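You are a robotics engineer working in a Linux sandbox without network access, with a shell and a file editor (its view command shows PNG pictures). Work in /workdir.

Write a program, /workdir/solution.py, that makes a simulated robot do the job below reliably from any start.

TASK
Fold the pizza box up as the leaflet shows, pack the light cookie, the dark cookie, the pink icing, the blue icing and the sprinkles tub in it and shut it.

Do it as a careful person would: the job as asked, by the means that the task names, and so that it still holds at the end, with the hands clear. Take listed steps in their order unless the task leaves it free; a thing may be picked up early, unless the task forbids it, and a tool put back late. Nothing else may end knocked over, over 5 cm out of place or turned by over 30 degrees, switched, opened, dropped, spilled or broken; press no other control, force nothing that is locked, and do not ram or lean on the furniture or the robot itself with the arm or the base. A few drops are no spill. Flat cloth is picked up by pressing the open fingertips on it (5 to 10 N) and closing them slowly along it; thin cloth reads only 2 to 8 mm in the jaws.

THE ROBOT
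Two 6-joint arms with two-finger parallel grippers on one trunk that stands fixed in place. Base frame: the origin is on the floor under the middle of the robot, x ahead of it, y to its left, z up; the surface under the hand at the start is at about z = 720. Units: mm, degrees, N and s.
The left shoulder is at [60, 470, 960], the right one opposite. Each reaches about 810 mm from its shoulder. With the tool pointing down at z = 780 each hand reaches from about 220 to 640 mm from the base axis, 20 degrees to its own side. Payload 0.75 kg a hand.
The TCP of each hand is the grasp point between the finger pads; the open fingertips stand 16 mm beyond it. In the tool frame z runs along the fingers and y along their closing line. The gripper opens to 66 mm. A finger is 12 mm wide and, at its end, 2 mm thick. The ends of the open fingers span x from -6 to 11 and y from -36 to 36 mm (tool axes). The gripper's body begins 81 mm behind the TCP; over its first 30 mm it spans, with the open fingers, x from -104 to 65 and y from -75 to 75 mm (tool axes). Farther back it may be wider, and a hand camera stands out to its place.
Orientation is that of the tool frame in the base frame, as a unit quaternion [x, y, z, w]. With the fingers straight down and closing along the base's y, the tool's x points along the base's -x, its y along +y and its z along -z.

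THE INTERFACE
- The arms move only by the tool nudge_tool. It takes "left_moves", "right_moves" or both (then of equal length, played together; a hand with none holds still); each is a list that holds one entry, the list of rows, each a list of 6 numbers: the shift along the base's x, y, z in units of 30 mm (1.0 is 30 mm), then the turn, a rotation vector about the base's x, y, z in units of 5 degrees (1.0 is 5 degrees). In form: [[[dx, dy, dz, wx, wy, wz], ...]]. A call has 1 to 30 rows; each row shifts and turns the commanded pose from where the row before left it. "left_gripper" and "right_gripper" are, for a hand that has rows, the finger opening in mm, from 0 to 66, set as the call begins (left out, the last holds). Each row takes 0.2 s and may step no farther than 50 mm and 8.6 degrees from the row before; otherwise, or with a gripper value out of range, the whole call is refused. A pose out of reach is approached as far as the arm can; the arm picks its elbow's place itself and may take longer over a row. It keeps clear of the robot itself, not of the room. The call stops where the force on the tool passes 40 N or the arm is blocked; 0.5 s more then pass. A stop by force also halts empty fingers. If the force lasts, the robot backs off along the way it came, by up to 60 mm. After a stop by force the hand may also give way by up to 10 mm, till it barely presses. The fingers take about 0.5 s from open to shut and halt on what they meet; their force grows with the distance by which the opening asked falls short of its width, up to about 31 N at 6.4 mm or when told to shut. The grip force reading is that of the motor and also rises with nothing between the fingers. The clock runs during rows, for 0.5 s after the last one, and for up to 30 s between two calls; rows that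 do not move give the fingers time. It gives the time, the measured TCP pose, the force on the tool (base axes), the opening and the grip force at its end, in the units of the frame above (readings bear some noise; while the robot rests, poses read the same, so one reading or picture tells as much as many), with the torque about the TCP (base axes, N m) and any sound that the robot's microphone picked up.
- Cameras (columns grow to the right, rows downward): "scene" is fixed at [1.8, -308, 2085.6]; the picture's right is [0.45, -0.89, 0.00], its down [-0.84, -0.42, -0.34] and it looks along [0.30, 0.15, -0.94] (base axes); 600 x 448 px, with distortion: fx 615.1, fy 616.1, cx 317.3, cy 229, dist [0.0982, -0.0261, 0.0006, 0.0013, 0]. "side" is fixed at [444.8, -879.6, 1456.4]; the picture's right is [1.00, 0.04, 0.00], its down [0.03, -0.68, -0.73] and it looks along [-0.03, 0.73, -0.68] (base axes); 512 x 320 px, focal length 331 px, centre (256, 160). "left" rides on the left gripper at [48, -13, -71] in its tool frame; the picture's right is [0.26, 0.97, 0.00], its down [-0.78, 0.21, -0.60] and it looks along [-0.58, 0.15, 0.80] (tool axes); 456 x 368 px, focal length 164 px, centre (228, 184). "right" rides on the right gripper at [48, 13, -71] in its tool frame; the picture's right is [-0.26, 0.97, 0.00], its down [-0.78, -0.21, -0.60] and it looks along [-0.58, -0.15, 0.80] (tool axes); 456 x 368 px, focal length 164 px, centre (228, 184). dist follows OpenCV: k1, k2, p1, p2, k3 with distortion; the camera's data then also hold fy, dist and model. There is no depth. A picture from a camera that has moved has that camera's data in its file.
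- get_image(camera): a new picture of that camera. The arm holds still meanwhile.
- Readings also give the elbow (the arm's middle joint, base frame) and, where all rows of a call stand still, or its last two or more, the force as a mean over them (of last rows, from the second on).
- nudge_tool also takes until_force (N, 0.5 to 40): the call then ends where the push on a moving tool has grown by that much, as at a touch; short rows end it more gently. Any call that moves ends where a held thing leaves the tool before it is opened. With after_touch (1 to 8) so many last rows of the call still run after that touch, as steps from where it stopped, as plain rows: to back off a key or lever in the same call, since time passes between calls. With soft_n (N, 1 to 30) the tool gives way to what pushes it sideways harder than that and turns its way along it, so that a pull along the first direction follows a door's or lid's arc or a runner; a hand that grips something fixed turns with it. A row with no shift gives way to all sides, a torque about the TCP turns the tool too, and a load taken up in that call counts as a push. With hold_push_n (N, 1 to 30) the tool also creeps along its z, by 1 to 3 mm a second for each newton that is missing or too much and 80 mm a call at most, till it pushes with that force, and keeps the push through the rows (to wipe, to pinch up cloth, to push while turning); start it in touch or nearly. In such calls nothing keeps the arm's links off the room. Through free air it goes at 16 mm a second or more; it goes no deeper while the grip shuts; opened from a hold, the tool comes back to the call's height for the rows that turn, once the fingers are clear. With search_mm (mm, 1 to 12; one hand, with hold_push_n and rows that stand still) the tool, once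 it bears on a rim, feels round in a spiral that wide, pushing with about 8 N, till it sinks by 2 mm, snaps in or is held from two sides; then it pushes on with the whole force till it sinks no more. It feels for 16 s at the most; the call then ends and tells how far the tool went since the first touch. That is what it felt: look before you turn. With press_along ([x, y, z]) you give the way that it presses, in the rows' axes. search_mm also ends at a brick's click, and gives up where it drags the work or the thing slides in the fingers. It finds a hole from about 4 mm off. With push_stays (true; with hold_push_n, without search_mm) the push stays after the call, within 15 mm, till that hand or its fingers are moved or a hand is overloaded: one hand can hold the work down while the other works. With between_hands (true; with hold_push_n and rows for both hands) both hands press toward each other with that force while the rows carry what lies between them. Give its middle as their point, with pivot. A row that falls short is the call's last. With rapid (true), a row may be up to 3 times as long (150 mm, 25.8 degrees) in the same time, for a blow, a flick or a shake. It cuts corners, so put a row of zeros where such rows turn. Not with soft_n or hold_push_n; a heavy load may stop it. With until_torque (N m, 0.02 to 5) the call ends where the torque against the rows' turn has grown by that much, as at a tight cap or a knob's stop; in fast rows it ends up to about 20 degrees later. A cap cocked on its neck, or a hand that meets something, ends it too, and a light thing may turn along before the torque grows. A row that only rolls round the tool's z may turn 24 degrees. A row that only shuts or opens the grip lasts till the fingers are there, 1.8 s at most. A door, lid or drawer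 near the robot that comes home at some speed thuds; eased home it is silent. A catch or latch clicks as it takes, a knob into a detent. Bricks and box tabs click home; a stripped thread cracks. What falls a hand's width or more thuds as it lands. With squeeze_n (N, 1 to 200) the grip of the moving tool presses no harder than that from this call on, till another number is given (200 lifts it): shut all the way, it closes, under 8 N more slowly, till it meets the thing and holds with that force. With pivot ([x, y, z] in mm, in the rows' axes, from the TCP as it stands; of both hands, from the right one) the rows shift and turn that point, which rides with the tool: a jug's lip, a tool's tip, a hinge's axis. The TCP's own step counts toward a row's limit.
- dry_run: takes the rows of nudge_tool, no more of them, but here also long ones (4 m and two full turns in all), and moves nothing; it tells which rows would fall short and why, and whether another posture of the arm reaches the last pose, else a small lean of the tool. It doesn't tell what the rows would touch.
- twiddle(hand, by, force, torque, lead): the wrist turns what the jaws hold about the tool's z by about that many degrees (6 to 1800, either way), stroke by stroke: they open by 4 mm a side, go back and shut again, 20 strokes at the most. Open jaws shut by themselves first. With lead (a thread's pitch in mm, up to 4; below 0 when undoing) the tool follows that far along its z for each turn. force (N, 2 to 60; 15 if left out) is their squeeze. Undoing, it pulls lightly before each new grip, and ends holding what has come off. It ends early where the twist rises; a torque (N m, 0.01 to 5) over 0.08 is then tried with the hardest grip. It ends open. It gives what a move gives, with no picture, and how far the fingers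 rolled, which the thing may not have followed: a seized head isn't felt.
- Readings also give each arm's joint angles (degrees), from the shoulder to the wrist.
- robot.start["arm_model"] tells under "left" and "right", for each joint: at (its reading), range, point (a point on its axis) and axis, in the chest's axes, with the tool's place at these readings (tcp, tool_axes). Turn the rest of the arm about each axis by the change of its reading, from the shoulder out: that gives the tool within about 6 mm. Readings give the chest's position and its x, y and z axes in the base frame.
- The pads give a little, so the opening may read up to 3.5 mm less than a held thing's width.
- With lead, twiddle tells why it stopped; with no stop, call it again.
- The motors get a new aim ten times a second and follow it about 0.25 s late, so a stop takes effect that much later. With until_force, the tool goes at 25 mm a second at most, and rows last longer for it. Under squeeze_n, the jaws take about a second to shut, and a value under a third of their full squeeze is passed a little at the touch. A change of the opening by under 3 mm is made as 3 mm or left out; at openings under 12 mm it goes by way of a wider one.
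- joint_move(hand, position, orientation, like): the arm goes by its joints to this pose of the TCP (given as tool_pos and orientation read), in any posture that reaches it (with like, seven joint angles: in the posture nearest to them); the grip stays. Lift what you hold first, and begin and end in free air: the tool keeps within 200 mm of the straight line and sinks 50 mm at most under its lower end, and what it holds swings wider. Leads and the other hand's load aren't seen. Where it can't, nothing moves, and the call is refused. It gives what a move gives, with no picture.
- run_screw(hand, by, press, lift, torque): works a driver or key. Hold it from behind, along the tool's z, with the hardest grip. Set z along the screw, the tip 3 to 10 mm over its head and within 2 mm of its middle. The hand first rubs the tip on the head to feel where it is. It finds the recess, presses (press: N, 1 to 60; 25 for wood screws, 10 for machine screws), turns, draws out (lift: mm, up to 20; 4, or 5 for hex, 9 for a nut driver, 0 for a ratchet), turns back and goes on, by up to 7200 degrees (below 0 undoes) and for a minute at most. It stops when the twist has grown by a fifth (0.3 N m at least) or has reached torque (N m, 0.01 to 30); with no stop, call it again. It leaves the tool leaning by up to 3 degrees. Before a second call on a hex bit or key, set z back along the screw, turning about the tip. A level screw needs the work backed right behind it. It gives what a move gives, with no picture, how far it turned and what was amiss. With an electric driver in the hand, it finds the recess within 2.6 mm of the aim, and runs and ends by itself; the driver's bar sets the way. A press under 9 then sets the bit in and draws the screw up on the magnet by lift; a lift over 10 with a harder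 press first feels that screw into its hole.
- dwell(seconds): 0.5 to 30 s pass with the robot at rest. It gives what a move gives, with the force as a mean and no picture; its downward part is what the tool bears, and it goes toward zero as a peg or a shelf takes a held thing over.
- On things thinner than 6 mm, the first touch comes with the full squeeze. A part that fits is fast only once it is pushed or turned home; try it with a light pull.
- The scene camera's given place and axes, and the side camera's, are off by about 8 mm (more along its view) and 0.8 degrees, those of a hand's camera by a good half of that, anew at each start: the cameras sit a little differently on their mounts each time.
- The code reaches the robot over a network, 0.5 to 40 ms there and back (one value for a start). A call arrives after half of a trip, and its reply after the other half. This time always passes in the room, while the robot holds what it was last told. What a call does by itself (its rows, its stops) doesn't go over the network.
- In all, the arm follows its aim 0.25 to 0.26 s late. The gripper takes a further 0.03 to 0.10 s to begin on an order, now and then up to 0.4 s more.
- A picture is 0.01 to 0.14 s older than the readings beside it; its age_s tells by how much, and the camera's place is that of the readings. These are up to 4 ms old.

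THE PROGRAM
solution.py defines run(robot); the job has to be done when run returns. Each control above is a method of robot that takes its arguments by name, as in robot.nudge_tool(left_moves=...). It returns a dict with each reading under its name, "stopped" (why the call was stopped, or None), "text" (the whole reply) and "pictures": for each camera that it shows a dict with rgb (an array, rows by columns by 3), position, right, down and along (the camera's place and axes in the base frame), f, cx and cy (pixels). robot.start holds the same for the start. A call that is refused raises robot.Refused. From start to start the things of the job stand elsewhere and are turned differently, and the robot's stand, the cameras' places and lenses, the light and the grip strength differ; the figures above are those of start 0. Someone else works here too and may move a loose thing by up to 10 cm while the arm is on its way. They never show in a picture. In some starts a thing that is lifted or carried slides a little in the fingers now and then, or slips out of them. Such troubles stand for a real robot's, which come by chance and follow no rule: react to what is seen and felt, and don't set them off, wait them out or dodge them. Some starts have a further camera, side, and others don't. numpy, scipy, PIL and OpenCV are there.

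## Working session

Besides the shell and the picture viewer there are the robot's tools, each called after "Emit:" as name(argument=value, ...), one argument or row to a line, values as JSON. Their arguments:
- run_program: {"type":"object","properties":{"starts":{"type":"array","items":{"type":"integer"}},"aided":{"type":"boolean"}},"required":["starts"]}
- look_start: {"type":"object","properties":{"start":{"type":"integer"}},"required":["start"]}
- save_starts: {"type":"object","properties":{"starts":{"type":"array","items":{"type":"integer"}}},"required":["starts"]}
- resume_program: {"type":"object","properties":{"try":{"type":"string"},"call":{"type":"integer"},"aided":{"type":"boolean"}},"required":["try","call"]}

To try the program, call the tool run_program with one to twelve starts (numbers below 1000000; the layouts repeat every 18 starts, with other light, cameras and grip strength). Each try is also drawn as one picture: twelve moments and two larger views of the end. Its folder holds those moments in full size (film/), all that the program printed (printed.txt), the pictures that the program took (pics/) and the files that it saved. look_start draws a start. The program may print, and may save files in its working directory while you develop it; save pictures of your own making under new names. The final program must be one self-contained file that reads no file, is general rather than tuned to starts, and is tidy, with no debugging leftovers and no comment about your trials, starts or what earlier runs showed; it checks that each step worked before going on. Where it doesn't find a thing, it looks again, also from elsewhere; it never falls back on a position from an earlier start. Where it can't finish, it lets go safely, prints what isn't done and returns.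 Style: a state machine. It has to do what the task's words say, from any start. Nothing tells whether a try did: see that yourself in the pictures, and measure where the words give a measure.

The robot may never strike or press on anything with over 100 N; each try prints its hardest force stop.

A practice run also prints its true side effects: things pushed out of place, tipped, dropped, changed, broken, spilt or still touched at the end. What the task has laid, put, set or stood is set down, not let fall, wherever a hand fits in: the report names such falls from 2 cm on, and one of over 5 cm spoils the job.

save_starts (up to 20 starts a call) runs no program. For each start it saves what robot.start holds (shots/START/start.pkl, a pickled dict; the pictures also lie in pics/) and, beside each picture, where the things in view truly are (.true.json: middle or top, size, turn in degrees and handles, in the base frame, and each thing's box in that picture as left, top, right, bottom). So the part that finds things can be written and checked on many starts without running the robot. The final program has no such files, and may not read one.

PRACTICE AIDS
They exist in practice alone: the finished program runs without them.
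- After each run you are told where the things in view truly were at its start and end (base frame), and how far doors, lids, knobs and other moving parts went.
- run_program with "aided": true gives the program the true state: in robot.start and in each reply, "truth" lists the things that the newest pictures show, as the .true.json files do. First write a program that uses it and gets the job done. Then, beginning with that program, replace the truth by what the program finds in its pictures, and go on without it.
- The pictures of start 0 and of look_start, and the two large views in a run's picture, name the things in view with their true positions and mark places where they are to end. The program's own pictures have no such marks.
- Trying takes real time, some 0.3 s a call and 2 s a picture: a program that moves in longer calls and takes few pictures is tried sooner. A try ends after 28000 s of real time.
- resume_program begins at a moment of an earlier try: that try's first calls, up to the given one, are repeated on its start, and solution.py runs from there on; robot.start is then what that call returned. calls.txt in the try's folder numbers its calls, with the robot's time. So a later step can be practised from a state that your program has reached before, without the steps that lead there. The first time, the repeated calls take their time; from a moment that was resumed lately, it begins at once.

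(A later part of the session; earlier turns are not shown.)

```bash
cd /workdir; cat src/d_with_things.py src/e_bench.py src/f_folding.py
```

```text
# ---------------------------------------------------------------------------------------- seeing the things
# A colour is the logarithms of red to green, of blue to green and of brightness, against the table's grey.

Thing = namedtuple('Thing', 'name colour slot radius height squeeze')
COOKIE, TUB = (27, 16, 4), (21, 23, 6)
THINGS = [Thing('light cookie', (.21, -.43, .05), (36, 40), *COOKIE),
          Thing('dark cookie', (.29, -.12, -.86), (36, -36), *COOKIE),
          Thing('pink icing', (.39, .19, -.05), (-47, 52), *TUB),
          Thing('blue icing', (-.5, .25, .05), (-29, 2), *TUB),
          Thing('sprinkles tub', (.12, -.85, .25), (-47, -48), *TUB)]
TEAL = (-.8, .02, -.3)
PALETTE = [thing.colour for thing in THINGS] + [TEAL, (-.45, .02, -.2), (0, 0, .2), (.03, -.04, -.5), (0, 0, -1.3)]
TRAY_FLOOR, BOX_FLOOR = 4, 3
WORKTOP = vec(460, -90), vec(225, 470)      # middle and half size of the region where things are sought


def coloured(view, colour):
    """Where in the picture this is the nearest colour of the palette."""
    red, green, blue = np.moveaxis(np.log(view.rgb + 12.), 2, 0)
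    seen = np.dstack([red - green, blue - green, green])
    grey = (np.hypot(red - green, blue - green) < .25) & (green > np.median(green))
    seen -= np.median(seen[grey], 0) if grey.any() else 0
    misses = [(((seen - entry) * (1, 1.3, .25)) ** 2).sum(2) for entry in PALETTE]
    return ((np.argmin(misses, 0) == PALETTE.index(colour)) & (np.min(misses, 0) < .4)).astype(np.float32)


def map_of(view, colour, middle, half, height):
    """A map, at a millimetre a cell, of where a colour lies at this height; and the cells' places."""
    xs, ys = (np.arange(m - h, m + h + 1) for m, h in zip(middle, half))
    places = np.dstack(np.meshgrid(xs, ys, [TABLE + height], indexing='ij'))
    return view.read(coloured(view, colour), view.project(places)), places


def find_thing(view, thing, middle, half, floor=TRAY_FLOOR):
    """Where a thing stands, as the place that most looks like a disc of its colour; None if there is none."""
    shown, places = map_of(view, thing.colour, middle, half, floor + .8 * thing.height)
    distance = np.hypot(*np.mgrid[-40:41, -40:41]) - (thing.radius - 2)
    disc, ring = np.clip(.5 - distance / 6, 0, 1), (distance > 5) & (distance < 12)
    score = cv2.filter2D(shown, -1, disc / disc.sum() - ring / ring.sum(), borderType=cv2.BORDER_CONSTANT)
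    return places.reshape(-1, 3)[score.argmax()] * (1, 1, 0) + (TABLE + floor) * Z if score.max() > .4 else None


def find_tray(view):
    """The tray's corners."""
    shown, places = map_of(view, TEAL, *WORKTOP, 8)
    patches = cv2.findContours(cv2.morphologyEx((shown > .5).astype(np.uint8), cv2.MORPH_OPEN, np.ones((7, 7))),
                               cv2.RETR_EXTERNAL, cv2.CHAIN_APPROX_SIMPLE)[0]
    patches = [patch for patch in patches if cv2.contourArea(patch) > 1000]
    if not patches:
        raise Trouble('the tray is not to be seen')
    return (cv2.boxPoints(cv2.minAreaRect(np.concatenate(patches)))[:, ::-1] + places[0, 0, :2]).astype(np.float32)
# ---------------------------------------------------------------------------------------- looking and getting about

PARKED = {'left': (vec(350, 330, 985), DOWN), 'right': (vec(400, -680, 950), DOWN)}


def gazing(target, R, distance):
    """The pose from which the hand's camera sees a target, clear of the fingers, at this distance."""
    return target - R @ (vec(44, 0, -87) + distance * unit(vec(-.15, 0, 1))), R


class Bench:
    """The two arms, the cameras and what is known of the card."""

    def __init__(self, robot):
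        self.robot, self.rig = robot, Rig(robot.start)
        self.left, self.right = (Arm(robot, hand, self.rig.values[Rig.FAULT[hand]]) for hand in ('left', 'right'))
        self.box = Box.flat(400, -250, 180)
        self.stale, self.unsure, self.outcomes, self.troubles, self.tray = False, [], [{}], 0, None

    def view(self, camera):
        arm = {'left': self.left, 'right': self.right}.get(camera)
        if arm:
            arm.grip(66, rows=1)
        return View(self.rig, camera, self.robot.get_image(camera=camera)['pictures'][camera], arm and arm.joints)

    def room(self, pose):
        """How far the hand would be from the card and from whatever is low on the table."""
        balls = hull(pose)
        to_card = np.linalg.norm(balls[:, None] - self.box.points(), axis=2).min(1)
        return (np.minimum(to_card, balls[:, 2] - TABLE - 25) - HULL[:, 3]).min()

    def travel(self, arm, pose):
        """Takes an empty hand to a pose in free air, over the top of the card."""
        here = arm.aim
        needed = min(20, self.room(here) - 3, self.room(pose) - 3)
        for rise, fall in sorted(grid(*[np.arange(0, 161, 40)] * 2), key=sum):
            start, end = shifted(here, rise * Z), shifted(pose, fall * Z)
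            if min(arm.margin(start) + 99 * (rise == 0), arm.margin(end)) < -3:
                continue
            way = np.linspace(arm.joints_at(start) if rise else arm.q, arm.joints_at(end), 16)
            if min(self.room(arm.pose_at(q)) for q in way) > needed:
                break
        else:
            raise Trouble(f'the {arm.hand} hand finds no free way')
        if rise:
            arm.line(start, step=45)
        try:
            arm.jump(end)
        except self.robot.Refused:
            for q in way[3::4]:
                arm.jump(arm.pose_at(q))
        if fall:
            arm.line(pose, step=45)

    def park(self, arm):
        self.travel(arm, PARKED[arm.hand])

    def stations(self, arm, count):
        """A short tour of widely different postures from which the hand's camera sees the flat blank."""
        poses = []
        for y, distance, heading, tilt, way in grid((-130, 60, 250), (200, 290), np.arange(0, 360, 45), (0, 25, 45),
                                                    np.arange(0, 360, 60)):
            pose = gazing(self.box.at(0, y, 0), turn(tilt * vec(*cos_sin(way), 0)) @ turn(heading * Z) @ DOWN, distance)
            if arm.margin(pose) > 10 and self.room(pose) > 40 and (hull(pose)[:, 0] + HULL[:, 3]).max() < 600:
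                poses.append(pose)
        q = np.array([arm.joints_at(pose) for pose in poses]) * vec(3, 2, 2, 1, 2, .7)
        chosen = [np.linalg.norm(q - q.mean(0), axis=1).argmin()]
        while len(chosen) < count:
            chosen.append(np.linalg.norm(q[:, None] - q[chosen], axis=2).min(1).argmax())
        tour = [chosen.pop(0)]
        while chosen:
            tour.append(chosen.pop(np.linalg.norm(q[chosen] - q[tour[-1]], axis=1).argmin()))
        return [poses[k] for k in tour]

    def feel_fingers(self):
        """Finds the right hand's true length by touching the blank."""
        arm, heights = self.right, []
        arm.grip(0)
        for y in (-40, 120):
            def plan(x, heading):
                return [(self.box.at(x, y, z), turn(heading * Z) @ DOWN) for z in (70, 12, -2)]
            _, (above, near, under) = arm.easiest(plan, grid((0, 60, -60), (0, 45, -45)))
            self.travel(arm, above)
            arm.line(near)
            arm.line(under, step=5)
            heights.append(arm.pose[0][2] - TABLE - 2 * HALF_THICKNESS)
            arm.line(above)
        arm.longer += np.mean(heights)
        self.stale = True

    def look(self):
        """Finds the card anew; where creases have been worked on, the right hand's camera looks from two ends."""
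        arm, views = self.right, []
        lid_work = any(BLANK.carries[BLANK.names.index('back'), BLANK.names.index(name)] for name in self.unsure)
        y = 170 if lid_work and self.box.slope < 60 else 0
        for tilt in ((30, -30), (15, -38), (38, -15))[self.troubles % 3] if self.unsure else ():
            def plan(lean, heading):
                R = turn(tilt * self.box.axes[:, 0]) @ turn((self.box.yaw + 180 + heading) * Z) @ turn(lean * Y) @ DOWN
                return [gazing(self.box.at(0, y, 25 + y / 4), R, 270)]
            self.travel(arm, arm.easiest(plan, grid((0, -15, 15), (0, 25, -25)))[1][0])
            views.append(self.view('right'))
        self.park(arm)
        views.insert(0, self.view('scene'))
        guesses = np.unique([self.box.with_angles(angles).values for angles in [{}] + self.outcomes * bool(self.unsure)], axis=0)
        box = max((track(Box(guess), views, self.unsure) for guess in guesses), key=lambda box: support(box, views))
        if agreement(box, views) < .5:
            self.unsure = BLANK.names[1:]
            raise Trouble('the card is not to be seen as expected')
        self.box, self.stale, self.unsure = box, False, []

    def expect(self, *outcomes):
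        """Notes how an action on some creases should leave them, and how else it may turn out."""
        self.box, self.outcomes = self.box.with_angles(outcomes[0]), list(outcomes)
        self.doubt()

    def doubt(self):
        """Has the next look go into the creases that were last worked on."""
        self.unsure = [name for name in BLANK.names if name in self.outcomes[0] or name in self.unsure]
        self.stale = True

    def approach(self, arm, pose, gap):
        """Goes to the pose from which an action begins, and makes sure that the card has not been moved."""
        arm.grip(gap, rows=1)
        self.travel(arm, pose)
        self.stale = True
        seen = track(self.box, [self.view('scene')])
        if np.linalg.norm((seen.values - self.box.values)[:3] * (1, 1, 2)) > 5:
            raise Trouble('the card has been moved')

    def pin(self):
        """The left hand holds the box down by the ridge of its front wall."""
        def plan(pitch, roll, x, heading):
            pointing = self.box.axes @ turn(heading * Z) @ vec(0, *cos_sin(-pitch))
            on = self.box.at(x, -92, 50), tool_axes(np.cross(pointing, Z), pointing) @ turn(roll * Z)
            return [shifted(on, 45 * Z), on]

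        arm = self.left
        _, (above, on) = arm.easiest(plan, grid((52, 45), (0, 90, -90), (0, 30, 60), (10, -10, 30, -30)))
        self.approach(arm, above, 0)
        arm.line(on, step=15)
        arm.press(-10 * Z)

    def unpin(self):
        self.left.shift(45 * Z, push=0 * Z)
        self.park(self.left)


# ---------------------------------------------------------------------------------------- folding
# A crease keeps about two thirds of an angle at which it has been held, so each is bent well past its aim.

SET_TIME = 8
FLIPS = (1, -1)


def styles(*tilts):
    return [(tilt, flip) for tilt in tilts for flip in FLIPS]


def kept(angle):
    """Where a crease comes to rest after it was held at this angle."""
    return .645 * (angle - 12)


class Folder(Bench):
    """The right hand's work on the card. Each action starts from what was last seen."""

    def __init__(self, robot):
        super().__init__(robot)
        self.tabs, self.level = 0, False

    def pinch_ear(self, crease, style):
        """Grips a flat ear across its width, with one fingertip in the slit beside it."""
        arm = self.right

        def pose(out, up, lean):
            return crease.hand(crease.at(out, up), lean, *style)

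        self.approach(arm, pose(21, 60, -2), 60)
        for out, lean in ((21, -2), (23, -1), (21, -3)):
            arm.line(pose(out, 6, lean), push=0 * Z)
            arm.settle()
            arm.line(pose(out, 0, lean), push=-7 * Z)
            arm.grip(34, rows=5, squeeze=12)
            if 40 < arm.gap < 44:
                arm.line(pose(23, -1.5, 0))
                arm.grip(0, rows=3)
                return
            arm.grip(60)
        raise Trouble('the fingers missed the ear')

    def moved(self, pose, place, share=1):
        """Where a pose that is fixed to the card goes as the card is carried to a place (x, y, yaw)."""
        shift = share * (place - self.box.values[:3])
        R = turn(shift[2] * Z)
        return self.box.middle + shift * (1, 1, 0) + R @ (pose[0] - self.box.middle), R @ pose[1]

    def carry(self, place):
        shift = place - self.box.values[:3]
        count = int(max(np.hypot(*shift[:2]) / 15, abs(shift[2]) / 3)) + 2
        self.right.follow([self.moved(self.right.aim, place, (k + 1) / count) for k in range(count)])
        self.box = self.box.placed(*place)

    def move_blank(self, place):
        """Slides the flat blank under the open fingertips, by the end that is farther from where it belongs."""
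        def plan(y, heading, lean):
            pose = self.box.at(0, y, 2), turn(heading * Z) @ turn(lean * Y) @ DOWN
            return [shifted(pose, 50 * Z), pose, self.moved(pose, place, .5), shifted(self.moved(pose, place), 50 * Z)]

        arm, goal = self.right, self.box.placed(*place)
        ends = sorted((y for y in (-80, 0, 120, 240) if self.box.at(0, y, 0)[0] > 290),
                      key=lambda y: -np.linalg.norm(goal.at(0, y, 0) - self.box.at(0, y, 0)))
        _, (above, on, *_) = arm.easiest(plan, [(y, heading, lean) for y in ends[:1] or [-120]
                                                for lean in (0, -20) for heading in (0, 45, -45)])
        self.approach(arm, above, 66)
        arm.line(on, step=15)
        arm.bear([on], -15 * Z)
        self.carry(place)
        arm.shift(50 * Z, push=0 * Z)

    def move_box(self, place):
        """Slides the box by a side wall."""
        def plan(side, *style):
            crease = self.box.crease(('side', side))
            pose = crease.hand(crease.at(1, 20), 0, *style)
            return [shifted(pose, 60 * Z), pose, shifted(self.moved(pose, place), 60 * Z), self.moved(pose, place)]

        arm = self.right
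        _, (above, grip, *_) = arm.easiest(plan, [(side, *style) for style in styles(0, 15, -15) for side in (FAR, NEAR)
                                                  if self.box['side', side] > 80])
        self.approach(arm, above, 30)
        arm.line(grip)
        self.take_card()
        self.carry(place)
        arm.grip(30)
        arm.shift(60 * Z)

    def take_card(self):
        """Shuts the right hand on the faces of the card."""
        self.right.grip(0, rows=3)
        if not 1 < self.right.gap < 5:
            raise Trouble('the fingers missed the card')

    def lift_side(self, side):
        """Levers a flat side wall up by its front ear, in three strokes."""
        arm, crease = self.right, self.box.crease(('side', side), -118)

        def stroke(tilt, flip, out=23):
            return [crease.hand(crease.at(out, -1, lean), lean, tilt, flip) for lean in range(1, 47, 3)]

        style, poses = arm.easiest(stroke, styles(10, -10))
        self.pinch_ear(crease, style)
        self.expect({('side', side): 48, ('ear', side, FRONT): 0}, {('side', side): 77})
        for squeeze in (200, 200, 12):
            arm.grip(0, rows=4, squeeze=squeeze)
            arm.follow(poses, push=-2 * Z)
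            arm.hold(SET_TIME)
            arm.grip(47)
            arm.follow(stroke(*style, out=25)[-2::-2], push=-3 * Z)
        arm.shift(70 * Z, push=0 * Z)

    def stand_side(self, side):
        """Takes a half-raised side wall by its middle, bends it inward and presses it down with the outer finger."""
        arm, crease = self.right, self.box.crease(('side', side))
        edge = WALL * cos_sin(self.box['side', side])[0]

        def plan(*style):
            around = crease.hand(crease.at(max(12, edge - 22), 14), -12, *style)
            bend = [crease.hand(crease.at(0, 27, lean) + 6 * crease.out, lean, *style) for lean in np.linspace(-12, 52, 13)]
            return [shifted(around, 60 * Z), around, crease.hand(crease.at(-21, 8), 52, *style)] + bend

        _, (above, around, pressed, *bend) = arm.easiest(plan, styles(0, 12, -12, 22, -22))
        self.approach(arm, above, 60)
        self.expect(*({('side', side): angle, ('ear', side, FRONT): ears, ('ear', side, BACK): ears}
                      for angle, ears in ((89, -12), (83, 0))))
        arm.line(around)
        arm.grip(30)
        arm.line(bend[0], gap=0)
        arm.grip(0)
        arm.grip(7)
        self.take_card()
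        arm.follow(bend[1:], push=-4 * Z)
        with suppress(Slipped):
            arm.line(pressed, push=-12 * Z, gap=13)
        arm.hold(SET_TIME + 2)
        arm.follow(bend[:1:-1], push=0 * Z)
        arm.grip(30, rows=3)
        arm.shift(70 * Z)

    def fold_ear(self, side, end):
        """Turns an ear in; once it is over the flat card, the hand presses down so that the box stays put."""
        arm, name = self.right, ('ear', side, end)
        crease = Crease(self.box.at(side * HALF_WIDTH, end * 93.3, 26), end * self.box.axes[:, 1], -side * self.box.axes[:, 0])
        start, top = self.box[name], 153

        def plan(flip, first=start, last=top):
            return [(crease.at(44, 0, angle),
                     tool_axes(flip * crease.ray(angle + 90), -Z + np.interp(angle, (0, 15, 60, 90), (0, .03, .03, 0)) * crease.ray(angle)))
                    for angle in np.linspace(first, last, int(abs(last - first) / 6) + 2)]

        (flip,), bend = arm.easiest(plan, [(1,), (-1,)])
        self.approach(arm, shifted(bend[0], 55 * Z), 30)
        arm.line(bend[0])
        self.take_card()
        self.expect({('side', side): self.box['side', side], name: kept(top)})
        free = sum(np.linspace(start, top, len(bend)) < 14)
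        arm.follow([shifted(pose, 2 * Z) for pose in bend[:free]])
        sunk = arm.bear(bend[free:], -12 * Z)
        arm.hold(SET_TIME)
        arm.follow([shifted(pose, sunk) for pose in plan(flip, top, kept(top) + 6)])
        arm.grip(30)
        arm.shift(60 * Z, push=0 * Z)

    def tip_over(self, end):
        """Starts the front or back crease by tipping the box over it, held by an ear."""
        arm, name = self.right, 'back' if end == BACK else 'front'

        def plan(side, *style):
            crease = self.box.crease(name, side * 60)
            return [crease.hand(crease.at(-3.2, 19, lean), lean, *style) for lean in np.linspace(0, -50, 14)]

        arm_styles = [(side, *style) for side in (NEAR, FAR) for style in styles(0, 12, -12)]
        _, poses = arm.easiest(plan, arm_styles)
        self.approach(arm, shifted(poses[0], 60 * Z), 30)
        arm.line(poses[0])
        self.take_card()
        self.expect({name: 20 if end == BACK else 25})
        arm.press(-9 * Z)
        arm.follow(poses)
        arm.hold(SET_TIME)
        arm.follow(poses[::-1])
        arm.grip(20)
        arm.shift(70 * Z, push=0 * Z)

    def raise_front(self):
        """Slides the fingers along the half-raised front flap and stands it up."""
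        arm, crease = self.right, self.box.crease('front')

        def plan(*style):
            grip = crease.hand(crease.at(29, 19), -55, *style)
            outside = shifted(grip, 75 * (crease.ray(self.box['front'] + 2) - (grip[1][:, 2] @ crease.axis) * crease.axis))
            bend = [crease.hand(crease.at(0, 33, lean), lean, *style) for lean in np.linspace(-55, 0, 14)]
            return [drawn_back(bend[4], 80), outside, grip] + bend

        _, (away, outside, grip, *bend) = arm.easiest(plan, styles(0, 12, -12, 22, -22, 30, -30))
        self.approach(arm, outside, 40)
        arm.line(grip)
        self.take_card()
        self.expect({'front': 51})
        arm.follow(bend, push=-3 * Z)
        arm.hold(SET_TIME)
        arm.follow(bend[:3:-1], push=0 * Z)
        arm.grip(20)
        arm.line(away)

    def inner_wall(self, front, ridge, inner, out, off=0):
        """A point of the inner front wall with the creases at these angles, and off its outer face."""
        crease = self.box.with_angles({'front': front, 'ridge': ridge}).crease('inner')
        return crease.at(out, -off, inner)

    def roll_front(self):
        """Bends the front flap's upper half over into the box."""
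        arm, crease, start = self.right, self.box.crease('front'), self.box['front']

        def bent(fold, lean, gap, tilt, flip):
            tip, R = crease.hand(self.inner_wall(90, fold / 2, fold / 2, 32, 1.5) - 15 * crease.out, lean, tilt, flip)
            return tip - flip * R[:, 1] * gap / 2, R

        def plan(*style):
            poses = [crease.hand(self.inner_wall(start + (90 - start) * k, 32.5 * k, 32.5 * k, 32) - 15 * k * crease.out,
                                 start - 90 + (155 - start) * k, *style) for k in np.linspace(0, 1, 28)]
            return [drawn_back(poses[0], 45)] + poses

        style, (outside, *bend) = arm.easiest(plan, styles(0, 12, -12, 22, -22, 30, -30))
        self.approach(arm, outside, 34)
        arm.line(bend[0])
        self.take_card()
        self.expect({'front': 52, 'ridge': 58, 'inner': 18})
        arm.follow(bend[1:7], push=-9 * Z)
        arm.follow(bend[7:])
        for fold, lean, gap in ((75, 60, 10), (88, 55, 17), (100, 48, 24), (112, 40, 30), (125, 30, 30), (138, 22, 30),
                                (150, 15, 30)):
            arm.line(bent(fold, lean, gap, *style), swing=3, push=-6 * Z, gap=gap)
        arm.hold(SET_TIME)
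        arm.follow([bent(fold, 15, 30, *style) for fold in np.linspace(150, 90, 7)], push=0 * Z)
        arm.shift(50 * Z)

    def astride(self, angles, out, lean, gap, tilt, flip):
        """The pose with one fingertip on the inner front wall and the other outside the box."""
        tip, R = self.box.crease('front').hand(self.inner_wall(*angles, out, HALF_THICKNESS), lean, tilt, flip)
        return tip + flip * R[:, 1] * gap / 2, R

    def lock_front(self):
        """Stands the front wall up by its rolled top and squeezes the inner wall down against it."""
        arm, crease = self.right, self.box.crease('front')
        start = vec(self.box['front'], self.box['ridge'], self.box['inner'])

        def plan(*style):
            return [self.astride(start + (vec(90, 95, 15) - start) * k, 41 - 3 * k, 15 * k - 20, 64, *style)
                    for k in np.linspace(0, 1, 16)]

        style, poses = arm.easiest(plan, styles(0, 12, -12))
        self.approach(arm, shifted(poses[0], 45 * Z + 8 * crease.out), 64)
        self.expect({'front': 90, 'ridge': 81, 'inner': 98, ('ear', NEAR, FRONT): 90, ('ear', FAR, FRONT): 90},
                    {'front': 52, 'ridge': 54, 'inner': 53}, {'front': 52, 'ridge': 28, 'inner': 84})
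        arm.line(poses[0])
        arm.follow(poses[1:6], push=-5 * Z)
        arm.follow(poses[6:])
        arm.clicks, held_up = 0, 0.
        for inner in (20, 29, 38, 46, 54, 62, 70, 78, 78, 78, 78):
            gap = (crease.origin - self.inner_wall(90, 92, inner, 38, HALF_THICKNESS)) @ crease.out + HALF_THICKNESS
            pose = self.astride((90, 92, inner), 38, 0, gap, *style)
            with suppress(Slipped):
                arm.line(shifted(pose, held_up * Z), push=-4 * Z, gap=gap)
            held_up = max(0, arm.pose[0][2] - pose[0][2] - 5)
            if inner == 78 and not held_up:
                break
        self.rock_tabs()

    def seat_tabs(self):
        """Takes the front wall again when it stands with only one tab home."""
        arm, crease = self.right, self.box.crease('front')
        _, (above, around) = arm.easiest(lambda *style: [crease.hand(crease.at(-3.3, z), 0, *style) for z in (75, 13)],
                                         styles(0, 12, -12))
        self.approach(arm, above, 44)
        self.expect({'front': 90, 'ridge': 81, 'inner': 98}, {'front': 52, 'ridge': 54, 'inner': 53})
        arm.line(around)
        arm.clicks = 0
        self.rock_tabs()

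    def rock_tabs(self):
        """Shuts the fingers on the doubled front wall and rocks it until both tabs have clicked."""
        arm, crease = self.right, self.box.crease('front')
        tip, R = arm.pose
        tip = tip + ((crease.origin - tip) @ crease.out - 3.3) * crease.out
        for rise in (1, 3, 5, 8):
            with suppress(Slipped):
                arm.line((tip + rise * Z, R), push=0 * Z, gap=0)
            arm.grip(0)
            if arm.gap < 11:
                break
        tip = arm.pose[0]
        for lean in (3, 6, 9, 12, 15, 6, -4, 6, 12, 18):
            if self.tabs + arm.clicks < 2:
                arm.line((tip, turn(lean * crease.axis) @ R), swing=3, push=-5 * Z)
        self.tabs += arm.clicks
        arm.grip(40)
        arm.line((tip + 55 * Z, R), push=0 * Z)

    def level_ridge(self):
        """Presses the front wall's ridge down level."""
        arm, crease = self.right, self.box.crease('front')
        _, (above, on) = arm.easiest(lambda *style: [crease.hand(crease.at(-3, z), 0, *style) for z in (85, 50)], styles(0))
        self.approach(arm, above, 0)
        arm.line(on, step=12)
        arm.press(-16 * Z)
        arm.line(above, push=0 * Z)
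        self.level = True

    def fold_wing(self, side):
        """Lifts the lid by the front end of a wing and twists that wing over, while the left hand holds the box."""
        arm, name, slope = self.right, ('wing', side), self.box.slope
        start, top, level, steep = self.box[name], 160, max(slope, 27), 55

        def pose(slope, angle, slant, flip, back=0):
            box = self.box.sloped(slope)
            crease, along = box.crease(name, 292), box.crease('flap').out
            cos, sin = cos_sin(slant)
            return (crease.at(32, 0, angle) + back * along,
                    tool_axes(flip * crease.ray(angle + 90), -cos * along - sin * crease.ray(angle)))

        def plan(*style):
            lifted = pose(level, start, *style)
            return ([pose(level, kept(top), *style, 60), (pose(slope, start, *style, 55)[0], lifted[1]),
                     (pose(slope, start, *style)[0], lifted[1]), lifted]
                    + [pose(angle, start, *style) for angle in np.linspace(level, steep, 7)]
                    + [pose(steep, angle, *style) for angle in np.linspace(start, top, 25)])

        style, (away, outside, around, lifted, *bend) = arm.easiest(plan, styles(30, 34, 38))
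        self.pin()
        self.approach(arm, outside, 34)
        arm.line(around)
        arm.line(lifted, gap=8)
        self.take_card()
        self.expect({'back': 17, 'lid': -2, name: 90}, {'back': 27})
        arm.follow(bend[:7], push=-4 * self.box.sloped(steep).crease('flap').out)
        arm.follow(bend[7:])
        arm.hold(SET_TIME + 2)
        arm.follow([pose(steep + (level - steep) * k, top + (kept(top) - top) * k, *style) for k in np.linspace(0, 1, 12)], push=0 * Z)
        arm.grip(30)
        arm.line(away)
        self.unpin()

    def fold_flap(self):
        """Bends the lid's flap only so far that it stays springy, for its spring holds the lid shut."""
        arm, slope, start, top = self.right, self.box.slope, self.box['flap'] + 4, 118

        def pose(slope, angle, flip):
            crease = self.box.sloped(slope).crease('flap')
            return crease.hand(crease.at(24, 0, angle), angle - 90, 0, flip)

        def plan(flip):
            bend = [pose(slope - 4 * k, start + (top - start) * k, flip) for k in np.linspace(0, 1, 20)]
            return [drawn_back(pose(slope, kept(top), flip), 60), drawn_back(bend[0], 50)] + bend

        (flip,), (away, outside, *bend) = arm.easiest(plan, [(1,), (-1,)])
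        self.pin()
        self.approach(arm, outside, 50)
        arm.line(bend[0])
        self.take_card()
        self.expect({'back': self.box['back'], 'lid': self.box['lid'], 'flap': 65})
        arm.follow(bend[1:])
        arm.hold(SET_TIME + 2)
        arm.follow([pose(slope - 4 + 4 * k, top + (kept(top) - top) * k, flip) for k in np.linspace(0, 1, 12)])
        arm.grip(36)
        arm.line(away)
        self.unpin()
```

```bash
cd /workdir; cat src/g_packing.py src/h_states.py
```

```text
# ---------------------------------------------------------------------------------------- packing

GRIP_HEIGHT = 5         # of the fingertips over the floor on which a thing stands


class Packer(Folder):
    """Finds the five things and sets them in the box, with whichever hand reaches."""

    def __init__(self, robot):
        super().__init__(robot)
        self.places, self.taken_at = {}, {}

    def in_box(self, point, inset):
        return abs((point - self.box.middle) @ self.box.axes)[:2].max() < 80 - inset

    def in_tray(self, point):
        """How far inside the tray's rim a point is."""
        return cv2.pointPolygonTest(self.tray, tuple(point[:2]), True)

    def on_floor(self, point):
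        """The point of the box's floor, the tray or the table that is under this one."""
        return vec(*point[:2], TABLE + (BOX_FLOOR if self.in_box(point, -10) else TRAY_FLOOR * (self.in_tray(point) > 0)))

    def find_things(self):
        """Finds the things in a view of the scene; for what that doesn't show, the hands' cameras look too."""
        view = self.view('scene')
        self.tray = find_tray(view)
        self.places = {thing: find_thing(view, thing, *WORKTOP) for thing in THINGS}
        for arm, target in ((self.left, vec(*self.tray.mean(0), TABLE)), (self.right, self.box.middle),
                            (self.left, vec(300, 100, TABLE)), (self.right, vec(330, -330, TABLE))):
            missing = [thing for thing in THINGS if self.places[thing] is None]
            if not missing:
                break
            with suppress(Unreachable):
                self.travel(arm, arm.easiest(
                    lambda heading, lean: [gazing(target, turn(heading * Z) @ turn(lean * Y) @ DOWN, 300)],
                    grid((0, 40, -40), (0, -20)))[1][0])
                view = self.view(arm.hand)
                self.places.update({thing: find_thing(view, thing, *WORKTOP) for thing in missing})
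                self.park(arm)
        for thing, place in self.places.items():
            if place is None:
                raise Trouble(f'the {thing.name} is not to be seen')
            self.places[thing] = self.on_floor(place)

    def gap_around(self, thing, point):
        """How much room the thing would have at this point from the other things."""
        return min(np.linalg.norm((point - place)[:2]) - other.radius - thing.radius
                   for other, place in self.places.items() if other != thing)

    def packed(self, thing):
        return self.in_box(self.places[thing], thing.radius - 2) and self.gap_around(thing, self.places[thing]) > -8

    def slot(self, thing):
        """The thing's own place in the box; if another thing lies there, the roomiest place."""
        own = self.box.at(*thing.slot, BOX_FLOOR)
        others = [self.box.at(*xy, BOX_FLOOR) for xy in grid(*[np.linspace(-1, 1, 21) * (72 - thing.radius)] * 2)]
        return own if self.gap_around(thing, own) > 4 else max(others, key=lambda place: self.gap_around(thing, place))

    def free_spots(self, thing):
        """Free places on the tray and the table, those first that lie best for both hands."""
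        card = self.box.points()[:, :2]
        spots = [self.on_floor(vec(*xy, 0)) for xy in grid(np.arange(280, 521, 15), np.arange(-130, 131, 15))]
        spots = [spot for spot in spots if abs(self.in_tray(spot)) > thing.radius + 16 and self.gap_around(thing, spot) > 20
                 and np.linalg.norm(card - spot[:2], axis=1).min() > thing.radius + 25 and not self.in_box(spot, -20)]
        return sorted(spots, key=lambda spot: max(np.linalg.norm(spot - shoulder) for shoulder in SHOULDER.values()))

    def stance(self, arm, thing, point, tilt, headings, gap):
        """The best heading for a hand that comes down round the thing at this point, so tilted and so far open."""
        def plan(heading):
            return [(point + z * Z, turn(heading * Z) @ turn(tilt * Y) @ DOWN) for z in (0, 65)]

        def clear(poses):
            tip, R = poses[0]
            fingers = tip + np.outer(FLIPS, R[:, 1]) * (gap / 2 + 2)
            return ((np.linalg.norm(hull(poses[0])[2:, None] - card, axis=2).min(1) - HULL[2:, 3]).min() > -12
                    and min(self.gap_around(thing, finger) for finger in fingers) + thing.radius > 8
                    and np.linalg.norm(fingers[:, None, :2] - card[:, :2], axis=2).min() > 5)

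        card = self.box.points()
        (heading,), poses = arm.easiest(plan, grid(headings), clear, 0)
        return heading, poses

    def route(self, arm, thing, start, goal):
        """The hand's orientations for taking a thing and for setting it down; it tilts only as far as its reach asks."""
        best, least = None, 0
        for tilt in (0, -14, 14, -26, 26, -35):
            with suppress(Unreachable):
                heading, taking = self.stance(arm, thing, start, tilt, np.arange(0, 360, 15), 66)
                _, setting = self.stance(arm, thing, goal, tilt, heading + np.arange(-90, 91, 15), 2 * thing.radius + 9)
                ease = min(map(arm.margin, taking + setting + between(taking[1], setting[1], 8)))
                if ease > least:
                    best, least = (taking[0][1], setting[0][1]), ease + 2 if ease < 9 else np.inf
        if best is None:
            raise Unreachable(f'the {arm.hand} hand cannot move the {thing.name}')
        return best

    def pack(self, thing):
        """Sets a thing in the box; where neither hand reaches both, one hand first brings it within the other's reach."""
        start, slot = self.places[thing], self.slot(thing)
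        for arm in (self.left, self.right):
            with suppress(Unreachable):
                return self.transfer(arm, thing, slot, *self.route(arm, thing, start, slot))
        for spot in self.free_spots(thing)[:18:3]:
            with suppress(Unreachable):
                self.route(self.right, thing, spot, slot)
                return self.transfer(self.left, thing, spot, *self.route(self.left, thing, start, spot))
        raise Unreachable(f'neither hand can bring the {thing.name} to the box')

    def take_thing(self, arm, thing, R):
        """Centres the open hand over a thing by its camera, feels for the floor and grips it gently."""
        place = self.places[thing]
        self.approach(arm, (place + 55 * Z, R), 66)
        for _ in range(4):
            arm.settle()
            seen = find_thing(self.view(arm.hand), thing, place[:2], (50, 50), place[2] - TABLE)
            if seen is None or np.linalg.norm(seen - place) > 20:
                raise Trouble(f'the {thing.name} has been moved')
            place, off = seen, np.linalg.norm((seen - arm.pose[0])[:2])
            arm.line((place + (thing.height + 12) * Z, R))
            if off < 2 and arm.pose[0][2] < place[2] + 45:
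                break
        arm.settle()
        arm.line((place + 8 * Z, R), step=10)
        arm.line((place - 3 * Z, R), step=4)
        floor = arm.pose[0][2] - place[2]
        if floor > 10:
            raise Trouble(f'a finger has met the {thing.name}')
        arm.line((place + (floor + GRIP_HEIGHT) * Z, R))
        arm.grip(0, rows=8, squeeze=thing.squeeze)
        if not -8 < arm.gap - 2 * thing.radius < 4:
            raise Trouble(f'the fingers missed the {thing.name}')
        return floor

    def transfer(self, arm, thing, goal, taking, setting):
        """Carries a thing to a goal, no higher than the other things and the box's walls ask, and sets it down."""
        floor = self.take_thing(arm, thing, taking)
        start = self.taken_at[arm] = arm.aim
        end, card = goal + (floor + GRIP_HEIGHT) * Z, self.box.points()
        way = []
        for point, R in between(start, (end, setting), int(np.linalg.norm(end - start[0]) / 18) + 8):
            beside = np.maximum(np.linalg.norm((card - point)[:, :2], axis=1) - thing.radius - 14, 0)
            way.append((point + max(32, (card[:, 2] - TABLE + 8 - beside).max()) * Z, R))
        try:
            arm.line(way[0], step=12)
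            arm.follow(way)
            arm.settle()
            arm.line((end - 2 * Z, setting), step=10)
        except Slipped:
            del self.taken_at[arm]
            raise
        arm.grip(2 * thing.radius + 9, rows=3)
        del self.taken_at[arm]
        arm.line((goal + 75 * Z, setting), step=15)
        self.park(arm)

    def put_back(self, arm):
        """Sets what the hand still holds down where it was taken."""
        if arm in self.taken_at:
            pose = self.taken_at.pop(arm)
            arm.line((vec(*arm.aim[0][:2], TABLE + 70), arm.aim[1]))
            arm.line(shifted(pose, 60 * Z))
            arm.line(pose, step=12)


# ---------------------------------------------------------------------------------------- shutting

class Shutter(Packer):
    """The right hand swings the lid over from behind; the left holds the box and then tucks the flap in."""

    def __init__(self, robot):
        super().__init__(robot)
        self.pressed = False

    def on_lid(self, back, lid, out, off=0):
        """A point of the lid's outer face with its two creases at these angles."""
        return self.box.with_angles({'back': back}).crease('lid').at(out, -HALF_THICKNESS - off, lid)

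    def from_behind(self, pitch, roll=0):
        """The orientation of a hand that points to the box's front and so steeply down."""
        return tool_axes(-self.box.axes[:, 0], -self.box.crease('back').ray(pitch)) @ turn(roll * Z)

    def from_front(self, y, z, pitch, heading, flip):
        """The pose of shut fingers that point into the box over its front wall."""
        pointing = self.box.axes @ turn(heading * Z) @ vec(0, *cos_sin(-pitch))
        return self.box.at(0, y, z), tool_axes(flip * self.box.axes[:, 1], pointing)

    def lid_swing(self):
        """The poses in which the fingers get behind the lid and push it two thirds shut."""
        def pose(back, lid, out, off=0):
            pitch = np.interp(back + lid, (90, 180), (40, 75))
            R = self.from_behind(pitch)
            return self.on_lid(back, lid, out, off) - np.interp(back + lid - pitch, (80, 100), (5.5, -5.5)) * R[:, 0], R

        back, lid = self.box['back'], min(self.box['lid'], 60)
        return ([pose(back, lid, 225 - 2 * lid, 25 + max(lid, 0)), pose(back, lid, 160 - lid, 25)]
                + [pose(back + k * (90 - back), lid, 160 - lid, max(18 - 36 * k, 0)) for k in np.linspace(0, 1, 15)]
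                + [pose(90, angle, 160 - angle) for angle in np.linspace(lid, 62, 16)])

    def lid_hold(self, roll):
        """The poses in which the fingers slide to the lid's hinge and spread there."""
        def pose(share, gap=0):
            lid, out, pitch = vec(62, 98, 64) + share * vec(6, -30, 14)
            return (self.on_lid(90, lid, out) - (gap / 2 + 5.5 - 4.5 * share) * self.from_behind(pitch)[:, 0],
                    self.from_behind(pitch, share * roll))

        return [pose(share) for share in np.linspace(0, 1, 16)], {gap: pose(1, gap) for gap in (15, 30, 45, 60)}

    def shut_lid(self):
        left, right = self.left, self.right

        def flat(lid, roll):
            return self.on_lid(89, lid + 1, 37), self.from_behind(lid, roll)

        def left_plan(*style):
            return [self.from_front(y, z, *style) for y, z in ((-92, 95), (-92, 50), (-135, 92), (-120, 78), (-100, 66), (-83, 55))]

        _, (above, pin, clear, *tuck) = left.easiest(left_plan, grid((55, 48), (12, 25), FLIPS))
        outside, *swing = self.lid_swing()
        (roll,), _ = right.easiest(lambda roll: [outside, *swing, flat(69, roll), flat(90, roll)], [(90,), (-90,)])
        slide_back, spread = self.lid_hold(roll)
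        self.approach(left, above, 0)
        left.line(pin, step=15)
        left.press(-10 * Z)
        self.approach(right, outside, 30)
        self.expect({'back': 87, 'lid': 89, 'flap': 90}, {'back': 57, 'lid': 56, 'flap': 65})
        right.line(swing[0])
        right.follow(swing[1:])
        right.grip(0)
        right.follow(slide_back, push=-2 * Z)
        for gap, pose in spread.items():
            right.line(pose, gap=gap)
        right.line(flat(69, roll), swing=3)
        right.press(-12 * Z)
        left.shift(3 * Z, push=0 * Z)
        left.line(shifted(drawn_back(left.aim, 15), -15 * self.box.axes[:, 1]))
        left.line(clear)
        left.line(tuck[0])
        left.line(tuck[1], step=5, push=2 * self.box.axes[:, 1])
        left.line(tuck[2], step=5, push=3 * self.box.axes[:, 1])
        left.settle()
        for lid in (74, 78, 82, 85):
            right.line(flat(lid, roll), swing=2)
        left.line(drawn_back(left.aim, 70), push=0 * Z)
        right.line(flat(90, roll), swing=2)
        right.hold(SET_TIME)
        right.shift(70 * Z, push=0 * Z)
        self.park(left)

    def press_lid(self):
        """Presses the lid's front edge down flush."""
        arm = self.right

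        def plan(heading, lean):
            return [(self.box.at(0, -68, z), turn(heading * Z) @ turn(lean * Y) @ DOWN) for z in (105, 50)]

        _, (above, on) = arm.easiest(plan, grid((0, 45), (0, -15, -30)))
        self.approach(arm, above, 0)
        self.expect({'back': 88, 'lid': 93})
        arm.line(on, step=8)
        arm.press(-10 * Z)
        arm.hold(SET_TIME)
        arm.line(above, push=0 * Z)
        self.pressed = True

# ---------------------------------------------------------------------------------------- the state machine
# Where the right arm best reaches each piece of work: the box's x, y and yaw.

FOR_SIDES, FOR_FRONT = vec(405, -325, 162), vec(412, -385, 187)
FOR_WING, FOR_FLAP = {FAR: vec(365, -222, 167), NEAR: vec(405, -205, 190)}, vec(402, -205, 187)
FOR_PACKING, FOR_HANDOVER, FOR_LID = vec(365, -30, 183), vec(390, -260, 183), vec(370, -150, 183)
ASIDE = vec((0, 0, 0), (15, -15, 6), (-15, -15, -6), (-15, 15, 6), (15, 15, -6))


class Job(Shutter):
    """Each state looks at its part of the job. It acts on it and comes again, or hands on to the next state."""
    TRIES = {'survey': 4, 'sides': 16, 'ears': 24, 'front_wall': 16, 'back_wall': 6, 'wings': 14, 'flap': 6,
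             'packing': 30, 'lid': 12}

    def __init__(self, robot):
        super().__init__(robot)
        self.state, self.visits, self.goes, self.misses = 'survey', Counter(), Counter(), Counter()

    def run(self):
        while self.state != 'done':
            self.visits[self.state] += 1
            if self.visits[self.state] > self.TRIES[self.state]:
                self.give_up()
                return
            self.step()

    def step(self):
        try:
            if self.stale:
                self.look()
            self.state = getattr(self, self.state)() or self.state
        except (Trouble, self.robot.Refused) as trouble:
            print(f'{self.state}: {trouble}')
            self.visits[self.state] += 2
            self.troubles += 1
            if self.state != 'survey':
                self.doubt()
            self.let_go()

    def let_go(self):
        """Frees both hands after trouble."""
        for arm in (self.right, self.left):
            for move in (lambda: self.put_back(arm), lambda: arm.grip(66, rows=3),
                         lambda: arm.line(drawn_back(arm.aim, 50), push=0 * Z), lambda: self.park(arm)):
                try:
                    if np.linalg.norm(arm.aim[0] - PARKED[arm.hand][0]) > 40:
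                        move()
                except (Trouble, self.robot.Refused):
                    arm.resume()

    def give_up(self):
        self.let_go()
        states = list(self.TRIES)
        print('Not done:', ', '.join(states[states.index(self.state):]))

    def clear_of_tray(self, place):
        return place - Y * max(0, self.box.placed(*place).points()[:, 1].max() + 10 - self.tray[:, 1].min())

    def work(self, place, action, *args):
        """Does an action if the card is in reach and about at this place; else slides it there, or a little aside."""
        task, off = (action, *args), self.clear_of_tray(place) - self.box.values[:3]
        if np.hypot(*off[:2]) < 40 and abs(off[2]) < 12:
            try:
                action(*args)
                self.goes[task] += 1
                return
            except Unreachable:
                place = place + ASIDE[self.misses[task] % len(ASIDE)]
                self.misses[task] += 1
        walled = max(self.box['side', NEAR], self.box['side', FAR]) > 80
        (self.move_box if walled else self.move_blank)(self.clear_of_tray(place))

    def survey(self):
        """Finds the blank and calibrates both arms and the cameras on it."""
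        self.rig.values[:] = 0
        for arm in (self.left, self.right):
            arm.jump(PARKED[arm.hand])
        views = [self.view('scene')]
        self.box = find_blank(views[0])
        for arm, count in ((self.right, 13), (self.left, 9)):
            for pose in self.stations(arm, count):
                self.travel(arm, pose)
                views.append(self.view(arm.hand))
            self.park(arm)
        if abs(find_blank(self.view('scene')).values - self.box.values).max() > 2:
            raise Trouble('the blank has been moved')
        self.box, good = calibrate(self.box, views)
        if len(good) < .75 * len(views):
            raise Trouble('the views of the blank disagree')
        self.tray = find_tray(views[0])
        self.feel_fingers()
        return 'sides'

    def sides(self):
        for side in (NEAR, FAR):
            angle = self.box['side', side]
            if angle < 35:
                return self.work(FOR_SIDES, self.lift_side, side)
            if angle < (85, 85, 82, 76)[min(self.goes[self.stand_side, side], 3)]:
                return self.work(FOR_SIDES, self.stand_side, side)
        return 'ears'

    def ears(self):
        for ear in EARS:
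            if self.box[ear] < (83 if self.goes[(self.fold_ear, *ear[1:])] < 3 else 70):
                return self.work(FOR_FRONT, self.fold_ear, *ear[1:])
        return 'front_wall'

    def front_wall(self):
        front, fold = self.box['front'], self.box['ridge'] + self.box['inner']
        if front > 80 and fold > 150:
            if self.tabs < 2 and self.visits['front_wall'] < 11:
                self.work(FOR_FRONT, self.seat_tabs)
            elif not self.level:
                self.work(FOR_FRONT, self.level_ridge)
            else:
                return 'back_wall'
        elif fold > 45:
            self.tabs = 0
            self.work(FOR_FRONT, self.lock_front)
        elif front > 40:
            self.work(FOR_FRONT, self.roll_front)
        elif front > 15:
            self.work(FOR_FRONT, self.raise_front)
        else:
            self.work(FOR_FRONT, self.tip_over, FRONT)

    def back_wall(self):
        if self.box.slope > 12:
            return 'wings'
        self.work(FOR_FRONT, self.tip_over, BACK)

    def wings(self):
        low = [side for side in (FAR, NEAR) if self.box['wing', side] < 85]
        if not low:
            return 'flap'
        self.work(FOR_WING[low[0]], self.fold_wing, low[0])

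    def flap(self):
        if self.box['flap'] > 50:
            return 'packing'
        self.work(FOR_FLAP, self.fold_flap)

    def packing(self):
        self.find_things()
        loose = [thing for thing in THINGS if not self.packed(thing)]
        if not loose:
            return 'lid'
        self.work(FOR_PACKING if self.tray[:, 1].min() > 32 else FOR_HANDOVER, self.pack, loose[0])

    def lid(self):
        tucked = self.box['back'] > 78 and self.box['lid'] > 78
        if tucked and self.pressed:
            return 'done'
        if tucked:
            self.press_lid()
        else:
            self.work(FOR_LID, self.shut_lid)


def run(robot):
    Job(robot).run()
```

```bash
cd /workdir; cat dev/harness.py; ls runs | tail -20
```

```text
# ======================================================================== DEV HARNESS
import pickle, glob, time, os, sys
np.set_printoptions(suppress=True, precision=1, linewidth=220)
TNAME = {'front': 'front wall', 'ridge': 'wall top', 'inner': 'inner wall', 'back': 'back wall', 'lid': 'lid', 'flap': 'lid flap'}
for _s, _w in ((NEAR, 'right'), (FAR, 'left')):
    TNAME['side', _s] = _w + ' side'; TNAME['wing', _s] = _w + ' lid wing'
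    TNAME['ear', _s, FRONT] = _w + ' front ear'; TNAME['ear', _s, BACK] = _w + ' back ear'
def short(n): return n[:2] if isinstance(n, str) else n[0][0] + 'NF'[n[1] < 0] + ('' if len(n) < 3 else 'bf'[n[2] < 0])
import builtins
def print(*a, file=None, **k):
    if file is not None: return builtins.print(*a, file=file, **k)
    with open('log.txt', 'a') as fh: builtins.print(*a, file=fh, **k)
class Dev:
    truth, fresh, views, gauge, clock, calls, items = {}, {}, [], None, 0., 0, {}
def true_values():
    T = Dev.fresh
    if 'pizza box' not in T: return None
    m = {'right side': (91.5, 0), 'left side': (-91.5, 0), 'front wall': (0, -96.5), 'back wall': (0, 96.5)}
    pa = [(0, 0)] + [v for k, v in m.items() if 'pizza box ' + k in T]
    pb = [T['pizza box']['centre'][:2]] + [T['pizza box ' + k]['pivot'][:2] for k in m if 'pizza box ' + k in T]
    pa, pb = np.array(pa, float), np.array(pb); H = (pa - pa.mean(0)).T @ (pb - pb.mean(0))
    yaw = np.degrees(np.arctan2(H[0, 1] - H[1, 0], H[0, 0] + H[1, 1])) % 360 if len(pa) > 2 else T['pizza box']['yaw'] % 360
    c = pb.mean(0) - turn(yaw * Z)[:2, :2] @ pa.mean(0)
    return np.r_[c, yaw, [Dev.truth.get('pizza box ' + TNAME[n], {}).get('now', 0.) for n in BLANK.names[1:]]]
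def gauged(v):
    if Dev.gauge is None or v is None: return v
    mine, true = Dev.gauge; v = v.copy(); d = mine[2] - true[2]
    v[:2] = mine[:2] + turn(d * Z)[:2, :2] @ (v[:2] - true[:2]); v[2] += d
    return v
def pack_pic(p): return {**p, 'rgb': cv2.imencode('.png', np.ascontiguousarray(p['rgb']))[1]}
def record(job, kind, expected, names, views):
    t = gauged(true_values())
    with open('looks.pkl', 'ab') as f:
        pickle.dump(dict(kind=kind, state=job.state, clock=Dev.clock, calls=Dev.calls, expected=expected, names=names, truth=t, raw=true_values(),
                         seen=list(Dev.fresh), things=dict(Dev.fresh), got=job.box.values.copy(), rig=job.rig.values.copy(), nominal=job.rig.nominal, views=views), f)
    return t
Dev.verbose = None
def peek(what, hand):
    if what is True: return ''
    cam, *names = what; Dev.fresh = {}; Dev.job.robot.get_image(camera=cam or hand); t = gauged(true_values())
    return ' '.join(f'{short(n)}={Dev.truth["pizza box " + TNAME[n]]["now"]:.0f}' + '?' * ('pizza box ' + TNAME[n] not in Dev.fresh) for n in names) + ('' if t is None else f' d{(t[:3] - Dev.job.box.values[:3]).round().astype(int)} t{Dev.fresh["pizza box"].get("tilt")}')
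def say(*a): print(f'{Dev.clock:.0f}s#{Dev.calls}', *a)
def patch(cls, name):
    def deco(g):
        f = getattr(cls, name); setattr(cls, name, lambda s, *a, **k: g(f, s, *a, **k))
    return deco
@patch(Bench, 'view')
def _(f, s, camera):
    v = f(s, camera); Dev.views.append((camera, pack_pic(Dev.picture), v.joints)); return v
@patch(Bench, 'look')
def _(f, s, *a, **k):
    expected, names, Dev.views, Dev.fresh = s.box.values.copy(), list(s.unsure), [], {}
    out = f(s, *a, **k); t = record(s, 'look', expected, names, Dev.views)
    if t is None:
        print('   saw', (s.box.values[:3] - expected[:3]), *[f'{short(n)}={s.box[n]:.0f}' for n in names]); return out
    e = s.box.values - t
    bad = [n for n in BLANK.names[1:] if n in names or abs(e[Box.index(n)]) > 4]
    print('   moved', (t[:3] - expected[:3]).round().astype(int), 'err', e[:3], *[f'{short(n)}={t[Box.index(n)]:.0f}({e[Box.index(n)]:+.0f})' for n in bad])
    if USE_TRUTH:
        v = s.box.values.copy(); v[3:] = t[3:]
        if abs(e[:2]).max() > 6 or abs(e[2]) > 2: v[:3] = t[:3]
        s.box = Box(v)
    return out
@patch(Bench, 'approach')
def _(f, s, arm, pose, gap):
    expected, Dev.views, Dev.fresh = s.box.values.copy(), [], {}
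    try: return f(s, arm, pose, gap)
    finally:
        if EXTRA and not Dev.views: s.view(arm.hand); s.view('scene')
        if Dev.views: record(s, 'approach', expected, [], Dev.views)
@patch(Job, 'survey')
def _(f, s):
    Dev.views, Dev.fresh = [], {}; out = f(s); t = true_values()
    record(s, 'survey', s.box.values.copy(), [], Dev.views)
    if t is not None: Dev.gauge = s.box.values[:3].copy(), t[:3]
    say('survey', s.box.values[:3], None if t is None else s.box.values[:3] - t[:3], 'longer', round(s.right.longer, 1)); return out
for _n in LOUD:
    @patch(Job, _n)
    def _(f, s, *a, _n=_n, **k):
        say(_n, *[x.name if isinstance(x, Thing) else x.hand if isinstance(x, Arm) else x for x in a if isinstance(x, (Thing, Arm)) or np.size(x) < 4]); old = Dev.verbose; Dev.verbose = VERBOSE.get(_n, old)
        try: return f(s, *a, **k)
        finally: Dev.verbose = old
def true_place(thing):
    t = Dev.truth.get(thing.name)
    if t is None or Dev.gauge is None: return None
    return np.r_[gauged(np.r_[t['centre'][:2], 0.])[:2], t['centre'][2]]
@patch(Job, 'find_things')
def _(f, s):
    Dev.views, Dev.fresh = [], {}
    try: f(s)
    finally: record(s, 'things', s.box.values.copy(), [], Dev.views)
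    out = []
    for th in THINGS:
        p = true_place(th); q = s.places[th]
        out.append(th.name[:2] + ('' if not s.packed(th) else str(((q - s.box.middle) @ s.box.axes)[:2].round().astype(int)))
                   + ('' if p is None else f'e{(q - p)[:2].round().astype(int)}' + (f"T{Dev.truth[th.name].get('tilt')}" if Dev.truth[th.name].get('tilt') else '')))
    print('   things', *out)
@patch(Job, 'take_thing')
def _(f, s, arm, thing, R):
    try: floor = f(s, arm, thing, R)
    finally:
        p = true_place(thing)
        print('   took tilt', round(np.degrees(np.arccos(-R[2, 2]))), 'gap', arm.gap, 'off', None if p is None else ((arm.pose[0] - p) @ R)[:2].round(1), 'z', round(arm.pose[0][2] - TABLE, 1))
    return floor
def snapshot(job):
    d = {k: v for k, v in job.__dict__.items() if k not in ('robot', 'left', 'right', 'rig', 'box', 'places', 'taken_at', 'goes', 'misses')}
    arms = {a.hand: {k: v for k, v in a.__dict__.items() if k not in ('robot', 'fault', 'reading')} for a in (job.left, job.right)}
    return dict(job=d, arms=arms, rig=(job.rig.values, job.rig.nominal), box=job.box.values, dev=(Dev.truth, Dev.gauge, Dev.calls),
                key=(Dev.clock, Dev.last['left_tool_pos'], Dev.last['right_tool_pos']))
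def restore(job, r):
    for fn in sorted(glob.glob('/workdir/runs/*/state.pkl'))[::-1]:
        with open(fn, 'rb') as f:
            while True:
                try: S = pickle.load(f)
                except Exception: break
                if not isinstance(S, dict) or 'key' not in S: break
                c, l, rr = S['key']
                if abs(c - r['clock']) < .25 and np.allclose(l, r['left_tool_pos'], atol=1) and np.allclose(rr, r['right_tool_pos'], atol=1):
                    job.__dict__.update(S['job']); job.rig.values[:], job.rig.nominal = S['rig']; job.box = Box(S['box'])
                    job.visits = Counter()
                    for a in (job.left, job.right): a.__dict__.update(S['arms'][a.hand])
                    Dev.truth, Dev.gauge, Dev.calls = S['dev']; print('restored', fn.split('/')[-2], c, job.state); return
    print('NOT restored'); raise SystemExit
@patch(Job, 'step')
def _(f, s):
    with open('state.pkl', 'ab') as fh: pickle.dump(snapshot(s), fh)
    with open('steps.txt', 'a') as fh: print(Dev.calls, Dev.clock, s.state, file=fh)
    if s.state == STOP_AT:
        if s.stale: s.look()
        s.state = 'done'; return
    f(s)
def run(robot):
    Dev.last, Dev.clock = robot.start, robot.start['clock']
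    for n in ('nudge_tool', 'joint_move', 'dwell', 'get_image'):
        def g(_f=getattr(robot, n), _n=n, **k):
            r = _f(**k); Dev.calls += 1; Dev.clock = r.get('clock', Dev.clock)
            if 'left_tool_pos' in r: Dev.last = r
            if _n == 'get_image':
                Dev.picture = r['pictures'][k['camera']]; T = {t['name']: t for t in r.get('truth') or []}; Dev.fresh.update(T); Dev.truth.update(T)
            if Dev.verbose and _n == 'nudge_tool':
                for a in (Dev.job.left, Dev.job.right):
                    if a.hand + '_moves' in k:
                        p = a.pose_at(np.delete(r[a.hand + '_joint angles'], 2) * JOINT_SIGN[a.hand])[0]; B = Dev.job.box
                        say(a.hand[0], ((p - B.middle) @ B.axes).round().astype(int), 'e', ((p - a.aim[0]) @ B.axes).round().astype(int), 'F', (r[a.hand + '_ft_force'] @ B.axes).round().astype(int),
                            'g', k.get(a.hand + '_gripper', ''), r[a.hand + '_finger_gap'], r[a.hand + '_finger_force'], peek(Dev.verbose, a.hand))
            if r.get('stopped'): say('STOP', str(r['stopped'])[15:90]); print(Dev.calls, r['text'], file=open('stops.txt', 'a'))
            for l in r['text'].split('\n'):
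                if l.startswith('heard'): say(l[:70])
            return r
        setattr(robot, n, g)
    job = Dev.job = Job(robot)
    if robot.start['clock'] > .5: restore(job, robot.start)
    t0 = time.process_time()
    try: MAIN(job)
    finally: say('end', job.state, 'cpu', round(time.process_time() - t0))
058_start11
058_start13
058_start6
059_start1
059_start11
059_start13
059_start6
060_start6
061_start1
061_start3
061_start6
061_start8
062_start11
062_start13
062_start3
062_start6
063_start11
063_start13
063_start3
063_start6
```

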